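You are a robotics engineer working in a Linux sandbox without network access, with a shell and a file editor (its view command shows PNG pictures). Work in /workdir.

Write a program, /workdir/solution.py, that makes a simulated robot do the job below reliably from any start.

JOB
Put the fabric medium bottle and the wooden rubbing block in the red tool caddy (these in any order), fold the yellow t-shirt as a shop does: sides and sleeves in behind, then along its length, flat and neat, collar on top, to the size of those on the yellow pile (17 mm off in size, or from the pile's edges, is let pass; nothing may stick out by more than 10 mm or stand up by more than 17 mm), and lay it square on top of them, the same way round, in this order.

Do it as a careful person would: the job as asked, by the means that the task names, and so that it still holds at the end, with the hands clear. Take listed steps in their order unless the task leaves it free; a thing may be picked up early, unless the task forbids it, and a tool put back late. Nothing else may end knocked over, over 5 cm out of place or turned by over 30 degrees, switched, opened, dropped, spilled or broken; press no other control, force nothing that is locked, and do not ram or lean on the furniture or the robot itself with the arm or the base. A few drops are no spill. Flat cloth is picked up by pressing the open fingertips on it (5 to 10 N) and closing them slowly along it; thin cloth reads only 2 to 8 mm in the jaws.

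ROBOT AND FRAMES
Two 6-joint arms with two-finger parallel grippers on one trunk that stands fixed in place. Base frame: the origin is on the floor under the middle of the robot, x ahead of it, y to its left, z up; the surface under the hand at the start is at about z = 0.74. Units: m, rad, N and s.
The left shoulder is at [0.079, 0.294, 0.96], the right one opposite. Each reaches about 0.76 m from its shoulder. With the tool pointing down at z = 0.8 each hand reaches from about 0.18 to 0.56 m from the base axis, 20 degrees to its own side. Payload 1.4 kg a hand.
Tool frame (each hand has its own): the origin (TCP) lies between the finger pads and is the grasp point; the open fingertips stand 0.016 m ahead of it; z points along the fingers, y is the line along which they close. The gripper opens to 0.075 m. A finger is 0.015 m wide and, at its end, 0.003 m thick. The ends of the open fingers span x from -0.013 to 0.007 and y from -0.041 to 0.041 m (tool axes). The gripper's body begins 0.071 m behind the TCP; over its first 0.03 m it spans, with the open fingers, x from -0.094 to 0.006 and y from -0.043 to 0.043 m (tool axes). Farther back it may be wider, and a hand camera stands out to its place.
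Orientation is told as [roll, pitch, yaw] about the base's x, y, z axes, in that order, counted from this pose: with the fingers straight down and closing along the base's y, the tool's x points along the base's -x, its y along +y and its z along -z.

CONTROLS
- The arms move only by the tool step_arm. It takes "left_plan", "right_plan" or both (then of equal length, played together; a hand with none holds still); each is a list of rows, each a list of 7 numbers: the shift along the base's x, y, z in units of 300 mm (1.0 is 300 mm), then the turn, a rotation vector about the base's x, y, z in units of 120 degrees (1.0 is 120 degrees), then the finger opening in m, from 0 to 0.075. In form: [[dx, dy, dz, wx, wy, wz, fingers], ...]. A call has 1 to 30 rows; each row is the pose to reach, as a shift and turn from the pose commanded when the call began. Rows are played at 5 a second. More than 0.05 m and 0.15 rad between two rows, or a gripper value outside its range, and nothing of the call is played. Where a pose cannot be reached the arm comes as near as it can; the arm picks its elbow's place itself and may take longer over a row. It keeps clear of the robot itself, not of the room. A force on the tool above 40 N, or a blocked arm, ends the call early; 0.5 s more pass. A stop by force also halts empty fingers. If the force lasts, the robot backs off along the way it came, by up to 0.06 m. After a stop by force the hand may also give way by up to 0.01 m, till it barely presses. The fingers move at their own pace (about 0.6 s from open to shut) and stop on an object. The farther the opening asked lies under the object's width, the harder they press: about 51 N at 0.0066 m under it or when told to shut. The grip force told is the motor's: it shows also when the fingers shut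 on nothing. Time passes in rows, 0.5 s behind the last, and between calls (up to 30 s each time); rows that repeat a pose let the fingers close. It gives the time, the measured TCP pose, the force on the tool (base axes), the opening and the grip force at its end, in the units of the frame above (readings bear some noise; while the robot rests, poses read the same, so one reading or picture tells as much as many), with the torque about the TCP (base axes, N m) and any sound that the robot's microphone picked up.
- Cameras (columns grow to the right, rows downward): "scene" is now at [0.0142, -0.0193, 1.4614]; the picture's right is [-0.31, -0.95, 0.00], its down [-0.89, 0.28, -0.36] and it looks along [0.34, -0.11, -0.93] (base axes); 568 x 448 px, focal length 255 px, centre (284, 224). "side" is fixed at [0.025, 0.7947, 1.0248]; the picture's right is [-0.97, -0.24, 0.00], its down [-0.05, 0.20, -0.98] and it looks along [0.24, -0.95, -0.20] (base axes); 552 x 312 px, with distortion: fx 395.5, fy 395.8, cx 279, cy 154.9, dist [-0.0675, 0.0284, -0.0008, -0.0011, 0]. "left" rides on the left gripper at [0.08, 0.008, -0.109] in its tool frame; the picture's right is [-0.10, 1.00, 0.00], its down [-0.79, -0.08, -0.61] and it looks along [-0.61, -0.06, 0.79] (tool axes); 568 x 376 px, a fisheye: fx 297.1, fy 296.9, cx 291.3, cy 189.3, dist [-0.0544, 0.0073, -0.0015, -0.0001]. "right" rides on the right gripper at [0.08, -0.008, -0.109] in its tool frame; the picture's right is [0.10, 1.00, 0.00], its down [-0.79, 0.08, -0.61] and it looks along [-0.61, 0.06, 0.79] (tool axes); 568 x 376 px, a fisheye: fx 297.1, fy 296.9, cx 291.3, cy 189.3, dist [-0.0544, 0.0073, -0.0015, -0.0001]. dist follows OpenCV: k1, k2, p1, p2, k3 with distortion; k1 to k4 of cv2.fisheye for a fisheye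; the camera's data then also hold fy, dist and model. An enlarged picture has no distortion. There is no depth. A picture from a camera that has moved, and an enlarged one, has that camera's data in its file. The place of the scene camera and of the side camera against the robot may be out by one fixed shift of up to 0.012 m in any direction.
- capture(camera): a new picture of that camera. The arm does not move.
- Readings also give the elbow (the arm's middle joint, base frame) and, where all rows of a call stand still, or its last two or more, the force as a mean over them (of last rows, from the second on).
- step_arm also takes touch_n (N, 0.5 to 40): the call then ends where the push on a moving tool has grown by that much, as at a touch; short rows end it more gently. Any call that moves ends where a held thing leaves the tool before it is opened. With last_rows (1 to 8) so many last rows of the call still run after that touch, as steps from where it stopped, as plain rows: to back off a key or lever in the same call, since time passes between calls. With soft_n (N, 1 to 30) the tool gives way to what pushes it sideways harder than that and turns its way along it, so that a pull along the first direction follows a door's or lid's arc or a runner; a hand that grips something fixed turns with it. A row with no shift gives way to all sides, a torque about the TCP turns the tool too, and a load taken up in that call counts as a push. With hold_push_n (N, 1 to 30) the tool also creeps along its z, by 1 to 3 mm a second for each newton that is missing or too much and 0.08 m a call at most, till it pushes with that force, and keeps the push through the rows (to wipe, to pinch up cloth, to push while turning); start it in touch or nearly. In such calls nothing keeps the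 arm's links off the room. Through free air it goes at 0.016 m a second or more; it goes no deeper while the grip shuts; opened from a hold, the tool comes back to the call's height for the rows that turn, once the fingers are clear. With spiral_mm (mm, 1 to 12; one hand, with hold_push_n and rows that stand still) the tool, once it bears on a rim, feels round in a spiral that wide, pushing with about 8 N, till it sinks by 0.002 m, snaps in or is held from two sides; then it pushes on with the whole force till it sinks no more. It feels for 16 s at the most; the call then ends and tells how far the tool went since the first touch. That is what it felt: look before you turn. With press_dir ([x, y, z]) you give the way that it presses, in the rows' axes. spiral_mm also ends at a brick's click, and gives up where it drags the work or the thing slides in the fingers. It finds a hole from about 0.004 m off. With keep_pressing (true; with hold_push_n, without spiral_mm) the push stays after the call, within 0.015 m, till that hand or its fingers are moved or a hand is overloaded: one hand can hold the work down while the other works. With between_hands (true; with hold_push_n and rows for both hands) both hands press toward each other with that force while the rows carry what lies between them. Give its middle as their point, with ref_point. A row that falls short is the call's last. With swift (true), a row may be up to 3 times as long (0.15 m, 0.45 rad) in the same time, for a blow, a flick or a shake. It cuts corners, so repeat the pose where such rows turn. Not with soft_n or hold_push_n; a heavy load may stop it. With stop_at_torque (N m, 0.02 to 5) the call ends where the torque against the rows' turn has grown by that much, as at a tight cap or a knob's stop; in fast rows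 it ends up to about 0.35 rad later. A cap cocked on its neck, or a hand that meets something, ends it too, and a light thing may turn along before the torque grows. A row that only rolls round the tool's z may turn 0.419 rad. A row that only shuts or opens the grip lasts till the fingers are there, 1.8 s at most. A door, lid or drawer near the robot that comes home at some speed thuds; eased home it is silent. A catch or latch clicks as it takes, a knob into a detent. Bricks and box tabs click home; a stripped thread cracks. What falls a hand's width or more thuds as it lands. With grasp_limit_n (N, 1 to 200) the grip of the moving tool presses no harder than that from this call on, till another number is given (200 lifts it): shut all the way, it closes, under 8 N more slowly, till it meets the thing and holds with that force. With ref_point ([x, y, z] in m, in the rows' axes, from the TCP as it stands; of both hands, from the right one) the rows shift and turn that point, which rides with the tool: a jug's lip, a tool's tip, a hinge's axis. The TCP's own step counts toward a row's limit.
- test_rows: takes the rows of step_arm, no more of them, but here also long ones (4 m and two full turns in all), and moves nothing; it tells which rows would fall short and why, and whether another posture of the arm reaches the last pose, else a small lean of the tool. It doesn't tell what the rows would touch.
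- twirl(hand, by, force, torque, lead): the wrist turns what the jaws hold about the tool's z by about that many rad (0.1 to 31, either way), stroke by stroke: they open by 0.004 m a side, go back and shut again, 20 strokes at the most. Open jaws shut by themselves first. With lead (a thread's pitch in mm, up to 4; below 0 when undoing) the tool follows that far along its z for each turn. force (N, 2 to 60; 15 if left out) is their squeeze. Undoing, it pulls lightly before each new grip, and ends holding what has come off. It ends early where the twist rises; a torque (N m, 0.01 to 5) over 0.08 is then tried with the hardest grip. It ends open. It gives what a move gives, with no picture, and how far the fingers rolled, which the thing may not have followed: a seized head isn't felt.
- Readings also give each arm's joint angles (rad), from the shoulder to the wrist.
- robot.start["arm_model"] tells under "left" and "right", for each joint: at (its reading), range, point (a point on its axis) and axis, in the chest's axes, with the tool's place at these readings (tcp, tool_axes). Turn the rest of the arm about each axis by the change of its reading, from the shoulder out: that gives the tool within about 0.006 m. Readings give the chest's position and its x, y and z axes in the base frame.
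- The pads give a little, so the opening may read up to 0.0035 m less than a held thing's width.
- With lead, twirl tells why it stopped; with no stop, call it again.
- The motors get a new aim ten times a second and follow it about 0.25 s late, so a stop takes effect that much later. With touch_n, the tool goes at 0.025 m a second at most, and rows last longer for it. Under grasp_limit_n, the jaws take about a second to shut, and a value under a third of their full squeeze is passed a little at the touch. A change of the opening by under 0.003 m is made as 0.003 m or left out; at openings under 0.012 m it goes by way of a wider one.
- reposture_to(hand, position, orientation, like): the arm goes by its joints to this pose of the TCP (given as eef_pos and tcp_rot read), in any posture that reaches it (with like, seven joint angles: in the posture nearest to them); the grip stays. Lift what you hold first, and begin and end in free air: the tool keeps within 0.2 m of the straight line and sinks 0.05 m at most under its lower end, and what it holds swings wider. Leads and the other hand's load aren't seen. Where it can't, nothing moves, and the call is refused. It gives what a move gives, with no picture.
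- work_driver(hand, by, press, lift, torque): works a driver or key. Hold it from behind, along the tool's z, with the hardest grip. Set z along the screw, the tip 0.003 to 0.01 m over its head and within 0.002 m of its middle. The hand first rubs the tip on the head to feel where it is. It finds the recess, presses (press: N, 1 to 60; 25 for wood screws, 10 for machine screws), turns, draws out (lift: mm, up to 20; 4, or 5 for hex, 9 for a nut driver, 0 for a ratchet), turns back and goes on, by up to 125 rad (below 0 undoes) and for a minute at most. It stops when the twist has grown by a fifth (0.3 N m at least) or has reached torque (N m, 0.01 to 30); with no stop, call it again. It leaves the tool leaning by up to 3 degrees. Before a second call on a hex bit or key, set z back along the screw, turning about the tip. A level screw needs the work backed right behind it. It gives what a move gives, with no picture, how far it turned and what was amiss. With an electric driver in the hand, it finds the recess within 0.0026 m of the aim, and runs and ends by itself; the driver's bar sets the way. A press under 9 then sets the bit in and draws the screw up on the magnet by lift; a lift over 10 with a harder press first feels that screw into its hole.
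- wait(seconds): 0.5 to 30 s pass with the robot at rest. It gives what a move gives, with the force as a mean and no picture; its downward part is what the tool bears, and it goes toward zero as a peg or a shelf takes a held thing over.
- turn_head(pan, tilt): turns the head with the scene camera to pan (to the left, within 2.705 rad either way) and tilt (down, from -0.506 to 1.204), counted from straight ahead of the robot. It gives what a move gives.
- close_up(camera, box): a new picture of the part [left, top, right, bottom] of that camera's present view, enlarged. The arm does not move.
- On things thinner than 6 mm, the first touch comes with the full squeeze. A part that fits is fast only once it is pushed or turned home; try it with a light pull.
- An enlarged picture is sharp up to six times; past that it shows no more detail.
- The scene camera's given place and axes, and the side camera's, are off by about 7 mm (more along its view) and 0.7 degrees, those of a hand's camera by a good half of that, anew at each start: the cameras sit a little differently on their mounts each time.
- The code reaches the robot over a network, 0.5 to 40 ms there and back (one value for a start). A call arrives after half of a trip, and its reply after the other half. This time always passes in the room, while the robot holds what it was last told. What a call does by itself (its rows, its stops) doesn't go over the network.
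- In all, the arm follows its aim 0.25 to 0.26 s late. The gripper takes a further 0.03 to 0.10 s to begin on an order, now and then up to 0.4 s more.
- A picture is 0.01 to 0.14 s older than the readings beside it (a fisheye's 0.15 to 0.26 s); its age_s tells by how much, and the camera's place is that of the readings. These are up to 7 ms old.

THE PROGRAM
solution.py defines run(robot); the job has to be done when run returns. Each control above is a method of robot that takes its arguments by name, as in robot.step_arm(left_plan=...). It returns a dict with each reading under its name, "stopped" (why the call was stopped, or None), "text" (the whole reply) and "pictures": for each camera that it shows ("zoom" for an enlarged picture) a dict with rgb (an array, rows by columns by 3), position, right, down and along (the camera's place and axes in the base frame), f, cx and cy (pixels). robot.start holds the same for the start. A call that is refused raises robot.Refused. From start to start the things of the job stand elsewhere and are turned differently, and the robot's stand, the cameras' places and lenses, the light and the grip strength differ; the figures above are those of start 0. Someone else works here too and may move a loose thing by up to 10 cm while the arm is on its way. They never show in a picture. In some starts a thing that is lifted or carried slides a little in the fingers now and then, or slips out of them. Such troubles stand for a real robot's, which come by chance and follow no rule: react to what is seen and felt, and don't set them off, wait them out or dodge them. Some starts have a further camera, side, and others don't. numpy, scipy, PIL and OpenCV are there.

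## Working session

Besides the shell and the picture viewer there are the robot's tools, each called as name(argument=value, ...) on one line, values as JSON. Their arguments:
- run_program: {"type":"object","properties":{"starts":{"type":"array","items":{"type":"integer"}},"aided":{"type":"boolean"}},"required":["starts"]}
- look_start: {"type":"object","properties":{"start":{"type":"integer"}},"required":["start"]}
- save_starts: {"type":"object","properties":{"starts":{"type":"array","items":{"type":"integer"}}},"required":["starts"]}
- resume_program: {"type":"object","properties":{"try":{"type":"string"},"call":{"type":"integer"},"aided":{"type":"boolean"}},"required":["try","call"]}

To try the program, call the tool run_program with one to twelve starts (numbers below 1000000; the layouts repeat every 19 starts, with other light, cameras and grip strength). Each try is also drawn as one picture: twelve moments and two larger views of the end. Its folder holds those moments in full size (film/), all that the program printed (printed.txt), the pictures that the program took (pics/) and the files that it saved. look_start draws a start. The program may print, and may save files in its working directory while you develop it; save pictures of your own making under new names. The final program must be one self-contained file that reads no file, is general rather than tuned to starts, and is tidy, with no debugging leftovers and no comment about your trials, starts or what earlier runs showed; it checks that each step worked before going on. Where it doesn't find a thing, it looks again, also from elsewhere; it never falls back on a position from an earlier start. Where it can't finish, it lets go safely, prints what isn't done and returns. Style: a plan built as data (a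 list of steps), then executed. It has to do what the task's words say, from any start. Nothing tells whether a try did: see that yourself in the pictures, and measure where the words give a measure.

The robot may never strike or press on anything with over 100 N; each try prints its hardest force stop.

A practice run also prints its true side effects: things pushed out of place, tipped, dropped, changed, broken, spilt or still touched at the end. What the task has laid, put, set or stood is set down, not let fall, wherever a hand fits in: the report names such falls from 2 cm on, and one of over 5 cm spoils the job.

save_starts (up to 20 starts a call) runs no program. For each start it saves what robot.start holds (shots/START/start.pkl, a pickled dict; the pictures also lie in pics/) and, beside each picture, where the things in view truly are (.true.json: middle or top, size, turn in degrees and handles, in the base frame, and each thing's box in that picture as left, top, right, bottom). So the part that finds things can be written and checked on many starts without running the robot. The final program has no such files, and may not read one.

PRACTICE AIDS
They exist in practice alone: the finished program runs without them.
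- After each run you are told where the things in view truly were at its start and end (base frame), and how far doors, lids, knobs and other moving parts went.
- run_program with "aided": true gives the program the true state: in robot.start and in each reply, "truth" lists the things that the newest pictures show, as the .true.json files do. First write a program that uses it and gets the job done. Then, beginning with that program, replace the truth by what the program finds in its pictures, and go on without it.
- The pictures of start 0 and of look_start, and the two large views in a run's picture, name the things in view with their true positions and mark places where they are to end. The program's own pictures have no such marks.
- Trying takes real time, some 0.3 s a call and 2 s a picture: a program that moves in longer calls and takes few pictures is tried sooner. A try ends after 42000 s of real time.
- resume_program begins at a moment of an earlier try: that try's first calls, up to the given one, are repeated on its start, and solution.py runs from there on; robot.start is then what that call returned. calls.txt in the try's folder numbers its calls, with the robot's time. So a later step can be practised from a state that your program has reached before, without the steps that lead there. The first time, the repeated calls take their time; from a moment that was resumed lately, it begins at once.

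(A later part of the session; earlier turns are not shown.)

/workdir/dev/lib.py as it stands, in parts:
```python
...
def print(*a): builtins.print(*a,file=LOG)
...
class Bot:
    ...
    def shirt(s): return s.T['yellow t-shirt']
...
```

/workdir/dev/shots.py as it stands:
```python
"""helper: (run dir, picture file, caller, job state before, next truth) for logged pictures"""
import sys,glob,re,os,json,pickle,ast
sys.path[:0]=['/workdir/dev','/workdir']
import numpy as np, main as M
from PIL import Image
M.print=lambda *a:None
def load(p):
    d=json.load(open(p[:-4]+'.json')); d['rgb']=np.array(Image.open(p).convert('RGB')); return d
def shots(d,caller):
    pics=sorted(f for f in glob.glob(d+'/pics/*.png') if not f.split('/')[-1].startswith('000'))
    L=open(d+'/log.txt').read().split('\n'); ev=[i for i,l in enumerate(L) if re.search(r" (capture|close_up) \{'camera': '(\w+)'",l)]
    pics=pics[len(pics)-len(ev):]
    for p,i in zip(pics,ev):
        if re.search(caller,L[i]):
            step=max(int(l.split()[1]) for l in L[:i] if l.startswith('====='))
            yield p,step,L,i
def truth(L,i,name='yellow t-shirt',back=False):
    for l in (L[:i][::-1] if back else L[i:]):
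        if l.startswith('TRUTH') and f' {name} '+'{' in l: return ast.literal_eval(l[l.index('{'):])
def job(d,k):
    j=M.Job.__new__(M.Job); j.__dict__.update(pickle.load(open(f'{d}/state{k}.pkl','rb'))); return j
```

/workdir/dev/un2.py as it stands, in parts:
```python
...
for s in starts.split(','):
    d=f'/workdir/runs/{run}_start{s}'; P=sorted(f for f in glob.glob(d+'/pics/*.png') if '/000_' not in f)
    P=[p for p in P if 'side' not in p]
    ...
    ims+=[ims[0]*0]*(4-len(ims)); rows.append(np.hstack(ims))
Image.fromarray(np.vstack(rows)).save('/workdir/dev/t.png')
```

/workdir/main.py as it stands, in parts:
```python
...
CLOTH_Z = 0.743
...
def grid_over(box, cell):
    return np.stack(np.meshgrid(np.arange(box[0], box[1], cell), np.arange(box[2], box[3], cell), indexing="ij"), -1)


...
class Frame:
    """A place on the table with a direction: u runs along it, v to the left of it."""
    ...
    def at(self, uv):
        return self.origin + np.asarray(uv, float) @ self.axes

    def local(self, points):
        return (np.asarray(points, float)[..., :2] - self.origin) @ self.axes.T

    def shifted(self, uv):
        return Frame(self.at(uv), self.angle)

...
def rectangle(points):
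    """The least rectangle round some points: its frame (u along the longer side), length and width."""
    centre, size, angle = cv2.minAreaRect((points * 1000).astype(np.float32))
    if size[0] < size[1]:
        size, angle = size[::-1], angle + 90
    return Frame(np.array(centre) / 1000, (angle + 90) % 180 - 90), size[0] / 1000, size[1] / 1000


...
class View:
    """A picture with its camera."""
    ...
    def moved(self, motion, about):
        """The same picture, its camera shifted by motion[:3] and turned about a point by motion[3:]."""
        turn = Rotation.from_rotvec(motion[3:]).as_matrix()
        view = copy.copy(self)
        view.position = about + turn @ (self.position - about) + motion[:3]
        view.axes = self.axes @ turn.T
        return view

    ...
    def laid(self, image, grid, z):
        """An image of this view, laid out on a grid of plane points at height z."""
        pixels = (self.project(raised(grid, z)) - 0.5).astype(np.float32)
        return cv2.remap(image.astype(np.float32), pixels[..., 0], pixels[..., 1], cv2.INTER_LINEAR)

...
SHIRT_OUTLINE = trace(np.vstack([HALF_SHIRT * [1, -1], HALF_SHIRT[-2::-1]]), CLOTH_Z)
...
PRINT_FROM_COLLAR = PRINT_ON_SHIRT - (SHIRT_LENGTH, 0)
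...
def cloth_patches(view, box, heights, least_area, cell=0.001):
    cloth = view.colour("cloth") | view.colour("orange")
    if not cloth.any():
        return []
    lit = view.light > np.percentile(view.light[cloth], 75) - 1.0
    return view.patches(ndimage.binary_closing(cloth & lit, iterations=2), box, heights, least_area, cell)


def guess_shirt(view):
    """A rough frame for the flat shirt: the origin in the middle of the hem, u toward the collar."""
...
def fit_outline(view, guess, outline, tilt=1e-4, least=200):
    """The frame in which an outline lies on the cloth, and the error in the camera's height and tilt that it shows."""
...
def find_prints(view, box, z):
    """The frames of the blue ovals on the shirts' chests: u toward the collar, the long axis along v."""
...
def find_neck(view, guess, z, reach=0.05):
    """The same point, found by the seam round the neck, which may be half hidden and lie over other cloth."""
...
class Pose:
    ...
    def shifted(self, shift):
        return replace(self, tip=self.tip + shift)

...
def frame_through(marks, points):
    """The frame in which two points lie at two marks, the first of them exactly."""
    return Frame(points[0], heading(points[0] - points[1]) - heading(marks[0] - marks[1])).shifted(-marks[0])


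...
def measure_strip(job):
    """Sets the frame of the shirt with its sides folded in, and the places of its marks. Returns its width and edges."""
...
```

```bash
cd /workdir; head -5 runs/044_start139/calls.txt; wc -l runs/044_start139/calls.txt; grep -v -E "step_arm|test_rows" runs/044_start139/calls.txt | tail -32 | tr '\n' ';'; echo; ls runs/044_start139/pics | grep png | tail -22 | tr '\n' ' '; ls runs | sed 's/_start.*//' | sort | uniq -c | tr '\n' ' '
```

```text
1 0.3 s test_rows
2 3.4 s step_arm
3 4.1 s reposture_to
4 4.9 s reposture_to
5 5.9 s turn_head
344 runs/044_start139/calls.txt
181 203.9 s reposture_to;182 203.9 s close_up;183 204.2 s close_up;198 226.3 s reposture_to;199 226.3 s close_up;200 226.7 s close_up;203 231.4 s capture;204 231.6 s capture;210 236.0 s capture;211 236.1 s capture;219 242.6 s capture;220 242.7 s capture;226 247.8 s close_up;229 249.1 s close_up;232 250.3 s close_up;235 251.6 s close_up;236 251.8 s close_up;239 253.1 s close_up;246 261.7 s reposture_to;247 262.4 s reposture_to;248 262.4 s close_up;270 289.2 s reposture_to;271 289.2 s close_up;295 318.4 s reposture_to;296 318.4 s close_up;297 318.5 s close_up;311 343.4 s reposture_to;312 343.4 s close_up;327 369.3 s reposture_to;328 369.3 s close_up;343 395.3 s reposture_to;344 395.3 s close_up;
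211_zoom.png 229_zoom.png 230_zoom.png 234_left.png 235_right.png 241_left.png 242_right.png 250_left.png 251_right.png 258_zoom.png 261_zoom.png 264_zoom.png 267_zoom.png 268_zoom.png 271_zoom.png 281_zoom.png 305_zoom.png 332_zoom.png 333_zoom.png 349_zoom.png 367_zoom.png 384_zoom.png       1 002       1 003       1 004      10 005       6 006       6 007       1 008       1 009       1 010       6 011       4 012       6 013       6 014       6 015       6 016       6 017      12 018       6 019       1 020       6 021       6 022       6 023       1 024       6 025       4 026       6 027       1 028       1 029       1 030       6 031       1 032       1 033       6 034       6 035       6 036       6 037       6 038       6 039       6 040       6 041       6 042       6 043       6 044 # notes (dev)
```

```bash
cd /workdir; cat > solution.py <<'E'
import sys; sys.path.insert(0,'/workdir/dev')
import time, harness
def run(robot):
    print('begin', time.time() % 10000)
    robot.wait(seconds=8)
    print('end', time.time() % 10000)
E
```

```text
(no output)
```

resume_program(try="044_start139", call=3)

```text
start 139: the program ran to its end; ended at 13 s after 1 calls; force stops 0; side effects: none; picture: runs/045_start139/film.png
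truly, at the start (base frame, m): fabric medium bottle middle [0.325, 0.129, 0.79], turned -53.0 degrees; tool caddy top [0.398, 0.245, 0.744], turned -90.0 degrees; wooden rubbing block middle [0.465, 0.129, 0.757], turned -59.0 degrees; yellow t-shirt middle [0.474, -0.14, 0.742], its own corners (two of the hem, then the upper outer ends) [[0.243, 0.027, 0.742], [0.243, -0.306, 0.742], [0.589, -0.392, 0.743], [0.589, 0.112, 0.743]], the middle of its top edge [0.677, -0.14, 0.742], 100% lying open; red tool caddy middle [0.398, 0.245, 0.76], turned -90.0 degrees
truly, at the end (base frame, m): fabric medium bottle middle [0.325, 0.129, 0.79], turned -53.0 degrees; tool caddy top [0.398, 0.245, 0.744], turned -90.0 degrees; wooden rubbing block middle [0.465, 0.129, 0.757], turned -59.0 degrees; yellow t-shirt middle [0.474, -0.14, 0.742], its own corners (two of the hem, then the upper outer ends) [[0.243, 0.027, 0.742], [0.243, -0.306, 0.742], [0.589, -0.392, 0.743], [0.589, 0.112, 0.743]], the middle of its top edge [0.677, -0.14, 0.742], 100% lying open; red tool caddy middle [0.398, 0.245, 0.76], turned -90.0 degrees
begin 4413.302156686783
end 4433.483160495758
```

resume_program(try="044_start134", call=3)

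```text
start 134: the program ran to its end; ended at 13 s after 1 calls; force stops 0; side effects: none; picture: runs/046_start134/film.png
truly, at the start (base frame, m): fabric medium bottle middle [0.267, 0.031, 0.79], turned -107.0 degrees; tool caddy top [0.398, 0.195, 0.744], turned -90.0 degrees; wooden rubbing block middle [0.437, 0.059, 0.757], turned -46.0 degrees; yellow t-shirt middle [0.474, -0.19, 0.742], its own corners (two of the hem, then the upper outer ends) [[0.243, -0.023, 0.742], [0.243, -0.356, 0.742], [0.589, -0.442, 0.743], [0.589, 0.063, 0.743]], the middle of its top edge [0.677, -0.19, 0.742], 100% lying open; red tool caddy middle [0.398, 0.195, 0.76], turned -90.0 degrees
truly, at the end (base frame, m): fabric medium bottle middle [0.267, 0.031, 0.79], turned -107.0 degrees; tool caddy top [0.398, 0.195, 0.744], turned -90.0 degrees; wooden rubbing block middle [0.437, 0.059, 0.757], turned -46.0 degrees; yellow t-shirt middle [0.474, -0.19, 0.742], its own corners (two of the hem, then the upper outer ends) [[0.243, -0.023, 0.742], [0.243, -0.356, 0.742], [0.589, -0.442, 0.743], [0.589, 0.063, 0.743]], the middle of its top edge [0.677, -0.19, 0.742], 100% lying open; red tool caddy middle [0.398, 0.195, 0.76], turned -90.0 degrees
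begin 4494.122601985931
end 4511.15389585495
```

```bash
cd /workdir; cp dev/sol044_final.py solution.py; cat src/c_find.py; sed -n 1,112p src/a_head.py
```

```text
# ---------------------------------------------------------------- finding things

# The left half of the flat shirt: u from the hem to the collar, v from the middle line.
HALF_SHIRT = np.array([(0, 0), (0, 0.1665), (0.2605, 0.1665), (0.2463, 0.2037), (0.336, 0.26), (0.345, 0.255),
                       (0.398, 0.1645), (0.4263, 0.0943), (0.4364, 0.0683), (0.4496, 0.0544),
                       (0.438, 0.035), (0.434, 0)])
SHIRT_OUTLINE = trace(np.vstack([HALF_SHIRT * [1, -1], HALF_SHIRT[-2::-1]]), CLOTH_Z)
SHIRT_LENGTH, SHIRT_MIDDLE, PRINT_ON_SHIRT = 0.45, np.array([0.227, 0.0]), np.array([0.276, 0.017])
PRINT_FROM_COLLAR = PRINT_ON_SHIRT - (SHIRT_LENGTH, 0)

# A shirt of the pile, from its middle: its four sides and the oval of its print.
FOLDED_LENGTH, FOLDED_WIDTH = 0.227, 0.184
PRINT_ON_PILE, PRINT_RADII = np.array([-0.057, 0.017]), np.array([0.0355, 0.057])
CIRCLE = unit(np.arange(0, 360, 2)).T
# What the cameras see of the pile against the table: its right side and its collar; and its print.
PILE_RIM = [(-0.09, -0.087), (-0.07, -0.09), (-0.01, -0.094), (0.087, -0.091), (0.0914, -0.085), (0.099, -0.058),
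            (0.109, -0.044), (0.102, -0.025), (0.0974, 0.002), (0.102, 0.035), (0.1095, 0.053), (0.103, 0.06)]
PILE_OUTLINE = np.vstack([trace(PILE_RIM, PILE_Z - 0.009), trace(PRINT_ON_PILE + CIRCLE[::-1] * PRINT_RADII, PILE_Z - 0.002, 1)])
# The seam round the front of the neck, from the point between the collar's tips.
NECK_SEAM = 0.061 * unit(np.arange(104, 257, 2)).T - (0.0075, 0)

CADDY_SIZE, CADDY_HEIGHT = np.array([0.19, 0.13]), 0.04


def cloth_patches(view, box, heights, least_area, cell=0.001):
    cloth = view.colour("cloth") | view.colour("orange")
    if not cloth.any():
        return []
    lit = view.light > np.percentile(view.light[cloth], 75) - 1.0
    return view.patches(ndimage.binary_closing(cloth & lit, iterations=2), box, heights, least_area, cell)


def guess_shirt(view):
    """A rough frame for the flat shirt: the origin in the middle of the hem, u toward the collar."""
    patches = cloth_patches(view, TABLE_AREA, [CLOTH_Z], 0.12, cell=0.003)
    if not patches:
        return None
    edges = cKDTree(chart(view, box_round(patches[0], 0.02), CLOTH_Z)[:, :2])
    frames = [Frame(patches[0].mean(0), angle).shifted(-SHIRT_MIDDLE) for angle in range(-180, 180, 4)]
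    return min(frames, key=lambda frame: np.minimum(edges.query(frame.at(SHIRT_OUTLINE[::4, :2]))[0], 0.03).mean())


def fit_outline(view, guess, outline, tilt=1e-4, least=200):
    """The frame in which an outline lies on the cloth, and the error in the camera's height and tilt that it shows."""
    fit = register(view, guess.place(outline), view.position, np.diag([0.03, 0.03, tilt, tilt, tilt, 0.1]) ** 2)
    if fit.matched < least:
        return None
    turn, foot = -np.degrees(fit.motion[5]), view.position[:2]
    frame = Frame(Frame(foot, turn).at(guess.origin - foot - fit.motion[:2]), guess.angle + turn)
    return frame, fit.motion * [0, 0, 1, 1, 1, 0]


def find_prints(view, box, z):
    """The frames of the blue ovals on the shirts' chests: u toward the collar, the long axis along v."""
    on_cloth = ndimage.binary_fill_holes(view.colour("cloth") | view.colour("orange") | view.colour("blue"))
    for oval in view.patches(ndimage.binary_closing(view.colour("print") & on_cloth, iterations=2), box, [z], 0.004):
        spreads, axes = np.linalg.eigh(np.cov(oval.T))
        if 2 * np.sqrt(spreads[1]) < 1.3 * PRINT_RADII[1]:
            yield Frame(oval.mean(0), (heading(axes[:, 0]) + 90) % 180 - 90)


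def find_collar(view, guess, z):
    """The point between the collar's tips, which lie on the table near the origin of a frame."""
    patches = cloth_patches(view, box_round(guess.origin, 0.13), [z], 0.002)
    if not patches:
        raise Trouble("the collar is not in view")
    points = np.vstack(patches)
    for _ in range(2):
        u, v = guess.local(points).T
        tips = [points[np.where((abs(side * v - 0.055) < 0.028) & (u < 0.07), u, -1).argmax()] for side in (1, -1)]
        guess = Frame(np.mean(tips, 0), guess.angle)
    return guess.origin


def find_neck(view, guess, z, reach=0.05):
    """The same point, found by the seam round the neck, which may be half hidden and lie over other cloth."""
    grid = guess.at(grid_over(box_round([0, 0], reach + 0.08), 0.001))
    light = cv2.GaussianBlur(view.laid(view.light, grid, z), (0, 0), 0.7)
    cloth = ndimage.binary_erosion(view.laid(view.colour("cloth"), grid, z) > 0.5, iterations=4)
    seams = np.minimum(cv2.morphologyEx(light, cv2.MORPH_BLACKHAT, np.ones((5, 5))), 0.1) * cloth
    seams = cv2.GaussianBlur(seams, (0, 0), 1.8) - cv2.GaussianBlur(seams, (0, 0), 5)
    votes = np.mean([np.roll(seams, -shift, (0, 1)) for shift in np.round(NECK_SEAM * 1000).astype(int)], 0)[80:-80, 80:-80]
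    print("votes", votes.max())  # DEV
    return grid[80:-80, 80:-80].reshape(-1, 2)[votes.argmax()] if votes.max() > 0.005 else None


def find_caddy(view, box):
    for patch in view.patches(ndimage.binary_closing(view.colour("caddy"), iterations=3), box,
                              [TABLE_Z + 0.008, TABLE_Z + CADDY_HEIGHT - 0.002], 0.008, cell=0.002):
        frame, *size = rectangle(patch)
        if np.abs(size - CADDY_SIZE).max() < 0.028:
            return frame
    return None


def find_bottle(view, box):
    """The frame of the standing bottle, found by its cap, the brightest pink patch."""
    caps = [patch for patch in view.patches(view.colour("cap"), box, [TABLE_Z + 0.094, TABLE_Z + 0.1], 0.00015)
            if rectangle(patch)[1] < 0.04]
    caps.sort(key=lambda patch: view.sample(view.light, raised(patch, TABLE_Z + 0.1)).mean())
    return Frame(caps[-1].mean(0), 0.0) if caps else None


def find_block(view, box):
    """The frame of the block, u along its length."""
    wood = ndimage.binary_closing(view.colour("wood") & ~view.colour("cloth"), iterations=2)
    for patch in view.patches(wood, box, [TABLE_Z + 0.024, TABLE_Z + 0.034], 0.0015):
        frame, length, width = rectangle(patch)
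        if 0.05 < length < 0.09 and 0.02 < width < 0.058:
            return frame
    return None
"""Put the bottle and the block in the caddy, fold the t-shirt and lay it on the pile.

The shirt lies face up, so each fold is made by pinching its line at both ends, lifting it until
the part to be hidden hangs free, and laying the line down over that part. The last fold needs
both hands over the pile, so the pile is drawn in for it and slid back to its place afterwards.

Points are in the base frame, in metres; angles are in degrees.
"""
import copy
import itertools
from dataclasses import dataclass, replace

import cv2
import numpy as np
from scipy import ndimage
from scipy.spatial import cKDTree
from scipy.spatial.transform import Rotation

HANDS = ("left", "right")
SIDES = {"left": 1, "right": -1}
UP = np.array([0.0, 0.0, 1.0])
LEVEL = np.diag([1.0, 1.0, 0.0])
CORNERS = np.array([(0.5, 0.5), (0.5, -0.5), (-0.5, -0.5), (-0.5, 0.5)])

TABLE_Z = 0.74
CLOTH_Z = 0.743
PILE_Z = 0.78
TABLE_AREA = (0.15, 0.90, -0.85, 0.45)


class Trouble(Exception):
    """A step did not work and cannot be put right."""


# ---------------------------------------------------------------- geometry

def unit(angle):
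    return np.array([np.cos(np.radians(angle)), np.sin(np.radians(angle))])


def heading(vector):
    return float(np.degrees(np.arctan2(vector[1], vector[0])))


def raised(points, z):
    """Plane points at height z."""
    points = np.asarray(points, float)[..., :2]
    return np.concatenate([points, np.full(points.shape[:-1] + (1,), z)], -1)


def box_round(points, margin):
    """(least x, greatest x, least y, greatest y) round some points."""
    points = np.atleast_2d(points)[:, :2]
    low, high = points.min(0) - margin, points.max(0) + margin
    return low[0], high[0], low[1], high[1]


def grid_over(box, cell):
    return np.stack(np.meshgrid(np.arange(box[0], box[1], cell), np.arange(box[2], box[3], cell), indexing="ij"), -1)


def normed(vectors):
    return vectors / (np.linalg.norm(vectors, axis=-1, keepdims=True) + 1e-12)


def trace(corners, z, step=0.002):
    """An outline along some corners, with the cloth on its left: rows of x, y, z and the way into the cloth."""
    corners = np.asarray(corners)
    points = np.vstack([np.linspace(a, b, 1 + int(np.linalg.norm(b - a) / step), endpoint=False)
                        for a, b in zip(corners, corners[1:])])
    return np.hstack([raised(points, z), normed(np.gradient(points, axis=0))[:, ::-1] * [-1, 1]])


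@dataclass(frozen=True)
class Frame:
    """A place on the table with a direction: u runs along it, v to the left of it."""
    origin: np.ndarray
    angle: float

    @property
    def axes(self):
        return np.array([unit(self.angle), unit(self.angle + 90)])

    def at(self, uv):
        return self.origin + np.asarray(uv, float) @ self.axes

    def local(self, points):
        return (np.asarray(points, float)[..., :2] - self.origin) @ self.axes.T

    def shifted(self, uv):
        return Frame(self.at(uv), self.angle)

    def towards(self, other, part):
        return Frame(self.origin + part * (other.origin - self.origin), self.angle + part * (other.angle - self.angle))

    def outside(self, size, points):
        """How far some points lie outside a rectangle round the origin; below zero if they are inside it."""
        beyond = abs(self.local(points)) - np.divide(size, 2)
        return np.linalg.norm(np.maximum(beyond, 0), axis=-1) + np.minimum(beyond.max(-1), 0)

    def place(self, outline):
        """An outline given in this frame, in the base frame."""
        return np.column_stack([self.at(outline[:, :2]), outline[:, 2], outline[:, 3:] @ self.axes])


def rectangle(points):
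    """The least rectangle round some points: its frame (u along the longer side), length and width."""
    centre, size, angle = cv2.minAreaRect((points * 1000).astype(np.float32))
    if size[0] < size[1]:
        size, angle = size[::-1], angle + 90
    return Frame(np.array(centre) / 1000, (angle + 90) % 180 - 90), size[0] / 1000, size[1] / 1000
```

```bash
cd /workdir; cat src/b_view.py; cat dev/an98.py | head -40; ls runs/044_start139/pics | grep png | tr '\n' ' '
```

```text
# ---------------------------------------------------------------- pictures

# Each colour is a test on log(red / green) and log(green / blue), balanced on the green table top.
TABLE_COLOUR = (-0.28, 0.28)
COLOURS = {
    "table": lambda red, yellow: (red < -0.11) & (yellow > 0.08) & (yellow < 0.55),
    "cool": lambda red, yellow: (red < -0.08) & (yellow < 0.55),
    "cloth": lambda red, yellow: (red > -0.1) & (yellow > 0.54) & (yellow - red > 0.42),
    "orange": lambda red, yellow: (red > 0.3) & (yellow > 0.45),
    "print": lambda red, yellow: (red < 0.12) & (yellow < 0.28),
    "blue": lambda red, yellow: (red < 0) & (yellow < -0.05),
    "caddy": lambda red, yellow: (red > 0.55) & (yellow > -0.05) & (yellow < 0.55),
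    "cap": lambda red, yellow: (red > 0.22) & (yellow < -0.04),
    "wood": lambda red, yellow: (red > 0.04) & (red < 0.55) & (yellow > 0.24) & (yellow < 0.66) & (abs(yellow - red - 0.26) < 0.26),
}


def down_to(rise, rays):
    """How far some rays have gone in the plane when they have risen by so much."""
    return rays[..., :2] * rise / np.minimum(rays[..., 2:], -1e-3)


class View:
    """A picture with its camera."""

    def __init__(self, picture):
        self.position = np.array(picture["position"], float)
        self.axes = np.array([picture[name] for name in ("right", "down", "along")], float)
        self.focal = np.array([picture["f"], picture.get("fy", picture["f"])], float)
        self.centre = np.array([picture["cx"], picture["cy"]], float)
        self.fisheye = picture["dist"] if picture.get("model") == "fisheye" else None
        logs = np.log(cv2.GaussianBlur(np.asarray(picture["rgb"], np.float32), (0, 0), 0.9) + 4)
        self.light = logs.mean(2)
        self.redness = logs[..., 0] - logs[..., 1]
        self.yellowness = logs[..., 1] - logs[..., 2]
        table = self.colour("table")
        if table.mean() > 0.02:
            self.redness += TABLE_COLOUR[0] - np.median(self.redness[table])
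            self.yellowness += TABLE_COLOUR[1] - np.median(self.yellowness[table])
        overexposed = logs[..., 0] > np.log(252)
        self.redness[overexposed] = np.maximum(self.redness[overexposed], 0.1)

    def moved(self, motion, about):
        """The same picture, its camera shifted by motion[:3] and turned about a point by motion[3:]."""
        turn = Rotation.from_rotvec(motion[3:]).as_matrix()
        view = copy.copy(self)
        view.position = about + turn @ (self.position - about) + motion[:3]
        view.axes = self.axes @ turn.T
        return view

    def _lens(self, angle):
        return angle * (1 + sum(k * angle ** (2 * i + 2) for i, k in enumerate(self.fisheye)))

    def project(self, points):
        seen = (np.asarray(points, float) - self.position) @ self.axes.T
        if self.fisheye is None:
            return self.centre + self.focal * seen[..., :2] / np.maximum(seen[..., 2:], 1e-4)
        radius = np.linalg.norm(seen[..., :2], axis=-1, keepdims=True) + 1e-12
        angle = np.minimum(np.arctan2(radius, seen[..., 2:]), 1.6)
        return self.centre + self.focal * seen[..., :2] / radius * self._lens(angle)

    def rays(self, pixels):
        """The directions in which some pixels look."""
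        rays = (pixels - self.centre) / self.focal
        if self.fisheye is None:
            return raised(rays, 1.0) @ self.axes
        radius = np.linalg.norm(rays, axis=-1, keepdims=True) + 1e-12
        angles = np.linspace(0, 1.6, 400)
        angle = np.interp(radius, self._lens(angles), angles)
        return np.concatenate([rays / radius * np.sin(angle), np.cos(angle)], -1) @ self.axes

    def ground(self, pixels, z):
        """Where the rays of some pixels meet the level z."""
        return self.position[:2] + down_to(z - self.position[2], self.rays(pixels))

    def sample(self, image, points):
        """What an image of this view holds at some points in space."""
        columns, rows = self.project(points).astype(int).T
        return image.take(np.ravel_multi_index((rows, columns), image.shape, mode="clip"))

    def colour(self, name):
        """The pixels of one of the COLOURS."""
        return COLOURS[name](self.redness, self.yellowness) & (self.light > np.log(24))

    def laid(self, image, grid, z):
        """An image of this view, laid out on a grid of plane points at height z."""
        pixels = (self.project(raised(grid, z)) - 0.5).astype(np.float32)
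        return cv2.remap(image.astype(np.float32), pixels[..., 0], pixels[..., 1], cv2.INTER_LINEAR)

    def patches(self, mask, box, heights, least_area, cell=0.001):
        """Connected sets of plane points that show on the mask at all the heights, the largest first."""
        grid = grid_over(box, cell)
        hit = np.all([self.laid(mask, grid, z) > 0.5 for z in heights], 0)
        hit = ndimage.binary_opening(ndimage.binary_fill_holes(hit), iterations=2)
        labels, _ = ndimage.label(hit)
        areas = np.bincount(labels.ravel())[1:] * cell ** 2
        return [grid[labels == k + 1] for k in np.argsort(-areas) if areas[k] >= least_area]

    def cloth_edges(self):
        """Where the yellow cloth meets the green table or the blue print: rows of a pixel and the way into the cloth."""
        yellow = ndimage.binary_erosion(self.colour("cloth") & (self.light > np.log(45)), iterations=2)
        if not yellow.any():
            return np.zeros((0, 4))
        warmth = self.redness + self.yellowness
        level = warmth - np.median(warmth[yellow]) + 0.5
        cool = ndimage.binary_erosion(self.colour("cool"))
        near = ndimage.maximum_filter(yellow, 13) & ndimage.maximum_filter(cool, 33)
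        inward = normed(np.stack(np.gradient(cv2.GaussianBlur(level, (0, 0), 1.5))[::-1], -1))
        here, found = level[:-1, :-1], []
        for step, there in (((1, 0), level[:-1, 1:]), ((0, 1), level[1:, :-1])):
            rows, columns = np.nonzero((here * there < 0) & near[:-1, :-1])
            part = here[rows, columns] / (here[rows, columns] - there[rows, columns])
            found.append(np.hstack([np.stack([columns, rows], -1) + 0.5 + np.outer(part, step), inward[rows, columns]]))
        return np.concatenate(found)

    def outline(self, edges, z):
        """Edges of the picture as an outline at height z."""
        points = self.ground(edges[:, :2], z)
        along = self.ground(edges[:, :2] + edges[:, :1:-1] * [-1, 1], z) - points
        return np.hstack([raised(points, z), normed(along)[:, ::-1] * [-1, 1]])

    def fingertip(self, guess, reach=36):
        """The pixel at the top of the dark finger that stands up near a guess."""
        left, top = (guess - reach).astype(int)
        light = np.exp(self.light[top:top + 3 * reach, left:left + 2 * reach])
        dark = np.percentile(light, 6)
        labels, _ = ndimage.label(light < dark + 0.45 * (np.percentile(light[:reach // 2], 25) - dark))
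        rows, columns = np.nonzero(labels == np.bincount(labels[-1], minlength=2)[1:].argmax() + 1)
        return np.array([left + columns[rows < rows.min() + 3].mean(), top + rows.min()]) + 0.5 if len(rows) else guess


def camera_shift(view, fingertips):
    """How far a hand's camera sits from its given place, to judge by its two fingertips; None if they are unclear."""
    expected = view.project(fingertips)
    misses = (np.array([view.fingertip(pixel) for pixel in expected]) - expected).ravel()
    slopes = np.stack([(view.project(fingertips - nudge) - expected).ravel() / 0.001 for nudge in np.eye(3) * 0.001], 1)
    shift = np.linalg.solve(slopes.T @ slopes + np.eye(3) / 0.005 ** 2, slopes.T @ misses)
    return shift if np.abs(misses - slopes @ shift).max() < 2 and np.linalg.norm(shift) < 0.025 else None


@dataclass(frozen=True)
class Fit:
    """A motion of a camera that lays an outline on the edges that it shows; `knowledge` is the inverse of its covariance."""
    motion: np.ndarray
    knowledge: np.ndarray
    matched: int
    cost: float


def rough_motions(view, edges, outline, about, doubt):
    """Of many likely motions of a camera, the few that bring most edge pixels near an outline."""
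    spread = np.sqrt(np.diag(doubt))
    if spread.max() < 0.019:
        return []
    motions = np.random.default_rng(0).uniform(-3, 3, (1500, 6)) * np.where(spread > 0.019, spread, 0)
    turns = Rotation.from_rotvec(motions[:, 3:]).as_matrix()
    places = (about + turns @ (view.position - about) + motions[:, :3])[:, None]
    rises, edges = outline[:, 2].mean() - places[..., 2:], edges[::1 + len(edges) // 150]
    runs = down_to(rises, view.rays(edges[:, :2]) @ turns.transpose(0, 2, 1))
    inward = np.broadcast_to(view.outline(edges, CLOTH_Z)[:, 3:], runs.shape)
    gaps, _ = cKDTree(outline[:, [0, 1, 3, 4]] * [1, 1, 0.01, 0.01]).query(
        np.dstack([places[..., :2] + runs, 0.01 * inward]), distance_upper_bound=0.06)
    angles = gaps / np.hypot(np.linalg.norm(runs, axis=2), rises[..., 0])
    costs = np.minimum(angles / 0.05, 1).mean(1) + 0.004 * np.square(motions / spread).sum(1)
    return motions[costs.argsort()[:4]]


def refined(motion, view, edges, outline, about, doubt, noise):
    """The best fit near a given motion."""
    prior, onward = np.linalg.inv(doubt), raised(outline[:, :2:-1] * [0.001, -0.001], 0.0)
    for slack in (14, 10, 7, 7, 5, 5, 3.5, 3.5, 2.5, 2.5):
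        now = view.moved(motion, about)
        pixels = now.project(outline[:, :3])
        normals = normed(now.project(outline[:, :3] + onward) - pixels)[:, ::-1] * [1, -1]
        gaps, nearest = cKDTree(np.hstack([pixels, 10 * normals])).query(edges * [1, 1, 10, 10])
        points, pixels, normals = outline[nearest, :3], pixels[nearest], normals[nearest]
        misses = ((edges[:, :2] - pixels) * normals).sum(1)
        gaps = np.maximum(abs(misses), gaps - 4)
        slopes = np.stack([((view.moved(motion + nudge, about).project(points) - pixels) * normals).sum(1) / 1e-4
                           for nudge in np.eye(6) * 1e-4], 1)
        weights = (noise * np.hypot(1, 0.0027 * slopes[:, 2]) * (1 + (gaps / slack) ** 2)) ** -2
        knowledge = slopes.T @ (slopes * weights[:, None])
        motion = motion + np.linalg.solve(knowledge + prior, slopes.T @ (weights * misses) - prior @ motion)
    return Fit(motion, knowledge, 2 * int((gaps < 2.5).sum()), np.minimum(gaps / 5, 1).sum() + 2 * motion @ prior @ motion)


def register(view, outline, about, doubt, noise=3.0):
    """The best fit of an outline. doubt is the covariance of the camera's motion, noise that of an edge, in pixels."""
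    edges = view.cloth_edges()[::2]
    if len(edges) < 20:
        return Fit(np.zeros(6), np.zeros((6, 6)), 0, np.inf)
    return min((refined(start, view, edges, outline, about, doubt, noise)
                for start in (np.zeros(6), *rough_motions(view, edges, outline, about, doubt))), key=lambda fit: fit.cost)


def chart(view, box, z):
    """The cloth edges that a view shows inside a box, as an outline at height z."""
    outline = view.outline(view.cloth_edges(), z)
    outline = outline[(outline[:, :2] > box[::2]).all(1) & (outline[:, :2] < box[1::2]).all(1)]
    return outline[np.unique(np.round(outline[:, :2] / 0.0015), axis=0, return_index=True)[1]]
from shots import *
from builtins import print
import sys
np.set_printoptions(precision=0,suppress=True,linewidth=220)
def own(T):
    k=np.array(T['corners']); k=k[np.argsort(k[:,0])]
    a=k[2:,:2].mean(0)-k[:2,:2].mean(0); a/=np.linalg.norm(a); n=np.array([-a[1],a[0]]); o=k[:,:2].mean(0)
    f=lambda x:(np.array(x)[...,:2]-o)@n*1000
    return k,f
for d in sorted(glob.glob('/workdir/runs/%s_*'%sys.argv[1])):
    t=open(d+'/log.txt').read()
    if 'saved 5' not in t: continue
    s=t.split('===== 5')[1].split('===== 6')[0]; L=s.split('\n')
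    C=[l for l in L if 'carry_cloth' in l and ' p=' in l]
    P=lambda l:np.array([float(x) for x in re.search(r'p=\[(.*?)\]',l)[1].split()])*1000
    E=lambda l:np.array([float(x) for x in re.search(r' e=\[(.*?)\]',l)[1].split()])
    Ln=lambda l:np.array([float(x) for x in re.search(r'lean=\[(.*?)\]',l)[1].split()])
    T=truth(L,0); k,f=own(T)
    w=lambda k,f:(abs(np.diff(f(k[:2]))[0]),abs(np.diff(f(k[2:]))[0]))
    fin=''
    for tag in('folded','done'):
        m=re.search(r'TRUTH %s yellow t-shirt (.*)'%tag,t)
        if m: T2=eval(m[1]); k2,f2=own(T2); fin+=' %s %3.0f %3.0f'%(tag,*w(k2,f2))+' slv %3.0f %3.0f'%tuple(f2(T2['own_corners'])[2:])
    lt,rt,le,re_=C[-4:]
    print(d[14:].ljust(12).replace('start',''),'L%d'%(int(d.split('start')[1])%19),'hem %3.0f sh %3.0f'%w(k,f),'own',f(T['own_corners']),'nk %3.0f'%f(T['neck']),'| Lturn z %3.0f dy %3.0f'%(P(lt)[2]-743,P(le)[1]-P(lt)[1]),'| R x %3.0f z %3.0f dy %3.0f'%(P(rt)[0],P(rt)[2]-743,P(re_)[1]-P(rt)[1]),Ln(rt),'span %3.0f'%np.linalg.norm(P(re_)-P(le)),fin)
000_left.png 000_right.png 000_scene.png 000_side.png 007_scene.png 008_zoom.png 011_left.png 012_right.png 019_scene.png 020_zoom.png 021_zoom.png 025_left.png 028_left.png 040_left.png 050_zoom.png 052_zoom.png 055_left.png 058_left.png 071_left.png 081_zoom.png 082_zoom.png 083_zoom.png 087_left.png 099_zoom.png 103_right.png 126_zoom.png 130_left.png 131_right.png 139_left.png 140_right.png 149_left.png 150_right.png 159_left.png 160_right.png 169_left.png 170_right.png 189_zoom.png 210_zoom.png 211_zoom.png 229_zoom.png 230_zoom.png 234_left.png 235_right.png 241_left.png 242_right.png 250_left.png 251_right.png 258_zoom.png 261_zoom.png 264_zoom.png 267_zoom.png 268_zoom.png 271_zoom.png 281_zoom.png 305_zoom.png 332_zoom.png 333_zoom.png 349_zoom.png 367_zoom.png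 384_zoom.png 
```

```bash
cd /workdir; grep -h "TRUTH home yellow" runs/042_start*/log.txt | tail -2 | cut -c1-900; grep -h "TRUTH home pile " runs/042_start*/log.txt | tail -1 | cut -c1-600; python3 - <<'E'
import json,glob
f=sorted(glob.glob('/workdir/shots/0/pics/*scene*.true.json'))
d=json.load(open(f[0]))
for t in (d if isinstance(d,list) else d.get('things',d)):
    if 'shirt' in str(t)[:200]: print(str(t)[:900])
E
```

```text
TRUTH home yellow t-shirt {'centre': [0.37, -0.544, 0.793], 'corners': [[0.266, -0.474, 0.786], [0.277, -0.629, 0.798], [0.478, -0.62, 0.807], [0.445, -0.434, 0.784]], 'top_z': 0.815, 'own_corners': [[0.47, -0.52, 0.791], [0.467, -0.549, 0.792], [0.408, -0.474, 0.79], [0.427, -0.587, 0.795]], 'lies_open': 0.25, 'neck': [0.477, -0.537, 0.792]}
TRUTH home yellow t-shirt {'centre': [0.378, -0.68, 0.793], 'corners': [[0.264, -0.736, 0.797], [0.459, -0.784, 0.807], [0.481, -0.596, 0.784], [0.299, -0.583, 0.787]], 'top_z': 0.815, 'own_corners': [[0.481, -0.686, 0.791], [0.469, -0.713, 0.792], [0.434, -0.624, 0.79], [0.42, -0.738, 0.795]], 'lies_open': 0.25, 'neck': [0.482, -0.704, 0.792]}
TRUTH home pile {'centre': [0.397, -0.68, 0.771], 'yaw': -98.0, 'tilt': 0}
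{'name': 'yellow t-shirt', 'centre': [0.424, -0.14, 0.742], 'corners': [[0.193, 0.027, 0.742], [0.193, -0.306, 0.742], [0.539, -0.392, 0.743], [0.539, 0.112, 0.743]], 'top_z': 0.748, 'own_corners': [[0.193, 0.027, 0.742], [0.193, -0.306, 0.742], [0.539, -0.392, 0.743], [0.539, 0.112, 0.743]], 'lies_open': 1.0, 'neck': [0.627, -0.14, 0.742], 'box': [192, 122, 358, 263]}
```

```bash
cd /workdir/dev; cat > un3.py <<'E'
"""un3.py RUN starts : strip (top half, mirrored hem half) against the final top view, both in the frame of the marks"""
from shots import *
from main import *
import main as M
from builtins import print
import cv2, types
M.print=lambda *a:None
run,starts=sys.argv[1:3]; cells=[]
for s in starts.split(','):
    d=f'/workdir/runs/{run}_start{s}'; P=sorted(f for f in glob.glob(d+'/pics/*.png') if '/000_' not in f)
    P=[p for p in P if 'side' not in p]
    num=lambda p:int(os.path.basename(p)[:3]); kind=lambda p:os.path.basename(p)[4:-4]
    v0=View(load(P[0])); g=guess_shirt(v0); err=fit_outline(View(load(P[1])),g,SHIRT_OUTLINE,tilt=.02)[1]
    V=lambda p:(lambda v:v.moved(err,v.position))(View(load(p)))
    k=next(i for i in range(8,len(P)-2) if [kind(p) for p in P[i:i+3]]==['zoom','left','right'] and num(P[i+2])==num(P[i+1])+1)
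    last=max(i for i,p in enumerate(P) if kind(p) in('left','right'))
    b=max(i for i in range(last+1,len(P)) if num(P[i])==num(P[i-1])+1)
    vs=V(P[k]); pts=cloth_patches(vs,(.2,.9,-.3,.05),[CLOTH_Z+.0044],.045)[0]
    fr=rectangle(pts)[0]; job=types.SimpleNamespace(shirt=fr.shifted((.225,0)),look=lambda box:vs)
    w,_=measure_strip(job); u,v=job.shirt.local(pts).T
    st=np.arange(-.43,-.03,.04); L=[v[abs(u-x)<.002].max() for x in st]; R=[v[abs(u-x)<.002].min() for x in st]
    print(s,'marks',(job.marks*1000).round().ravel(),'\n  L',(np.array(L)*1000).round(),'\n  R',(np.array(R)*1000).round(),'\n  W',((np.array(L)-R)*1000).round())
    vb=V(P[b]); box=(.2,.52,-.3,.08); o=next(find_prints(vb,box,.806)); nk=find_neck(vb,Frame(o.origin,0).shifted(-PRINT_FROM_COLLAR),.802)
    f=frame_through(job.marks,np.array([nk,o.origin])); c=.0006; rgb=load(P[b])['rgb']
    grid=f.at(grid_over((-.25,.02,-.13,.13),c)); im=np.dstack([vb.laid(rgb[...,j],grid,.80) for j in range(3)]).astype(np.uint8)
    for x in np.arange(-.2,-.03,.01):
        for e in (v[abs(u-x)<.002].max(),v[abs(u-x)<.002].min()): cv2.circle(im,(int((e+.13)/c),int((x+.25)/c)),2,(255,0,0),-1)
    im=np.ascontiguousarray(im[::-1,::-1]); cv2.putText(im,s,(4,16),0,.6,(255,255,255),2); cells.append(im)
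Image.fromarray(np.vstack([np.hstack(cells[k:k+3]) for k in range(0,len(cells),3)])).save('/workdir/dev/t.png')
E
python3 un3.py 044 134,138,139,140,141,143
```

```text
134 marks [  -0.    3. -163.   13.] 
  L [84. 86. 84. 83. 84. 83. 82. 83. 85. 87.] 
  R [-82. -83. -83. -83. -84. -84. -85. -84. -84. -85.] 
  W [167. 169. 167. 166. 167. 167. 168. 167. 169. 173.]
138 marks [  -0.   -3. -164.   11.] 
  L [77. 79. 81. 81. 82. 83. 84. 83. 84. 87.] 
  R [-79. -80. -79. -81. -82. -83. -84. -85. -85. -86.] 
  W [156. 158. 160. 163. 165. 167. 168. 168. 169. 173.]
139 marks [  -0.    4. -163.   21.] 
  L [81. 84. 86. 84. 85. 85. 84. 86. 86. 87.] 
  R [-80. -82. -84. -86. -87. -87. -87. -85. -84. -86.] 
  W [161. 166. 170. 170. 172. 172. 171. 171. 170. 173.]
140 marks [   0.    1. -165.   15.] 
  L [85. 84. 85. 85. 85. 84. 84. 85. 85. 84.] 
  R [-83. -85. -85. -84. -85. -85. -85. -85. -83. -84.] 
  W [168. 169. 170. 170. 169. 169. 169. 169. 168. 167.]
141 marks [  -0.    2. -166.   13.] 
  L [82. 86. 86. 87. 88. 88. 87. 88. 89. 89.] 
  R [-83. -85. -86. -87. -88. -89. -88. -88. -88. -87.] 
  W [165. 171. 172. 174. 176. 177. 175. 176. 177. 176.]
143 marks [   1.  -22. -167.    5.] 
  L [86. 87. 88. 87. 85. 84. 82. 83. 84. 86.] 
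  R [-82. -85. -85. -86. -86. -87. -84. -84. -84. -83.] 
  W [169. 172. 173. 172. 172. 170. 166. 166. 169. 169.]
```

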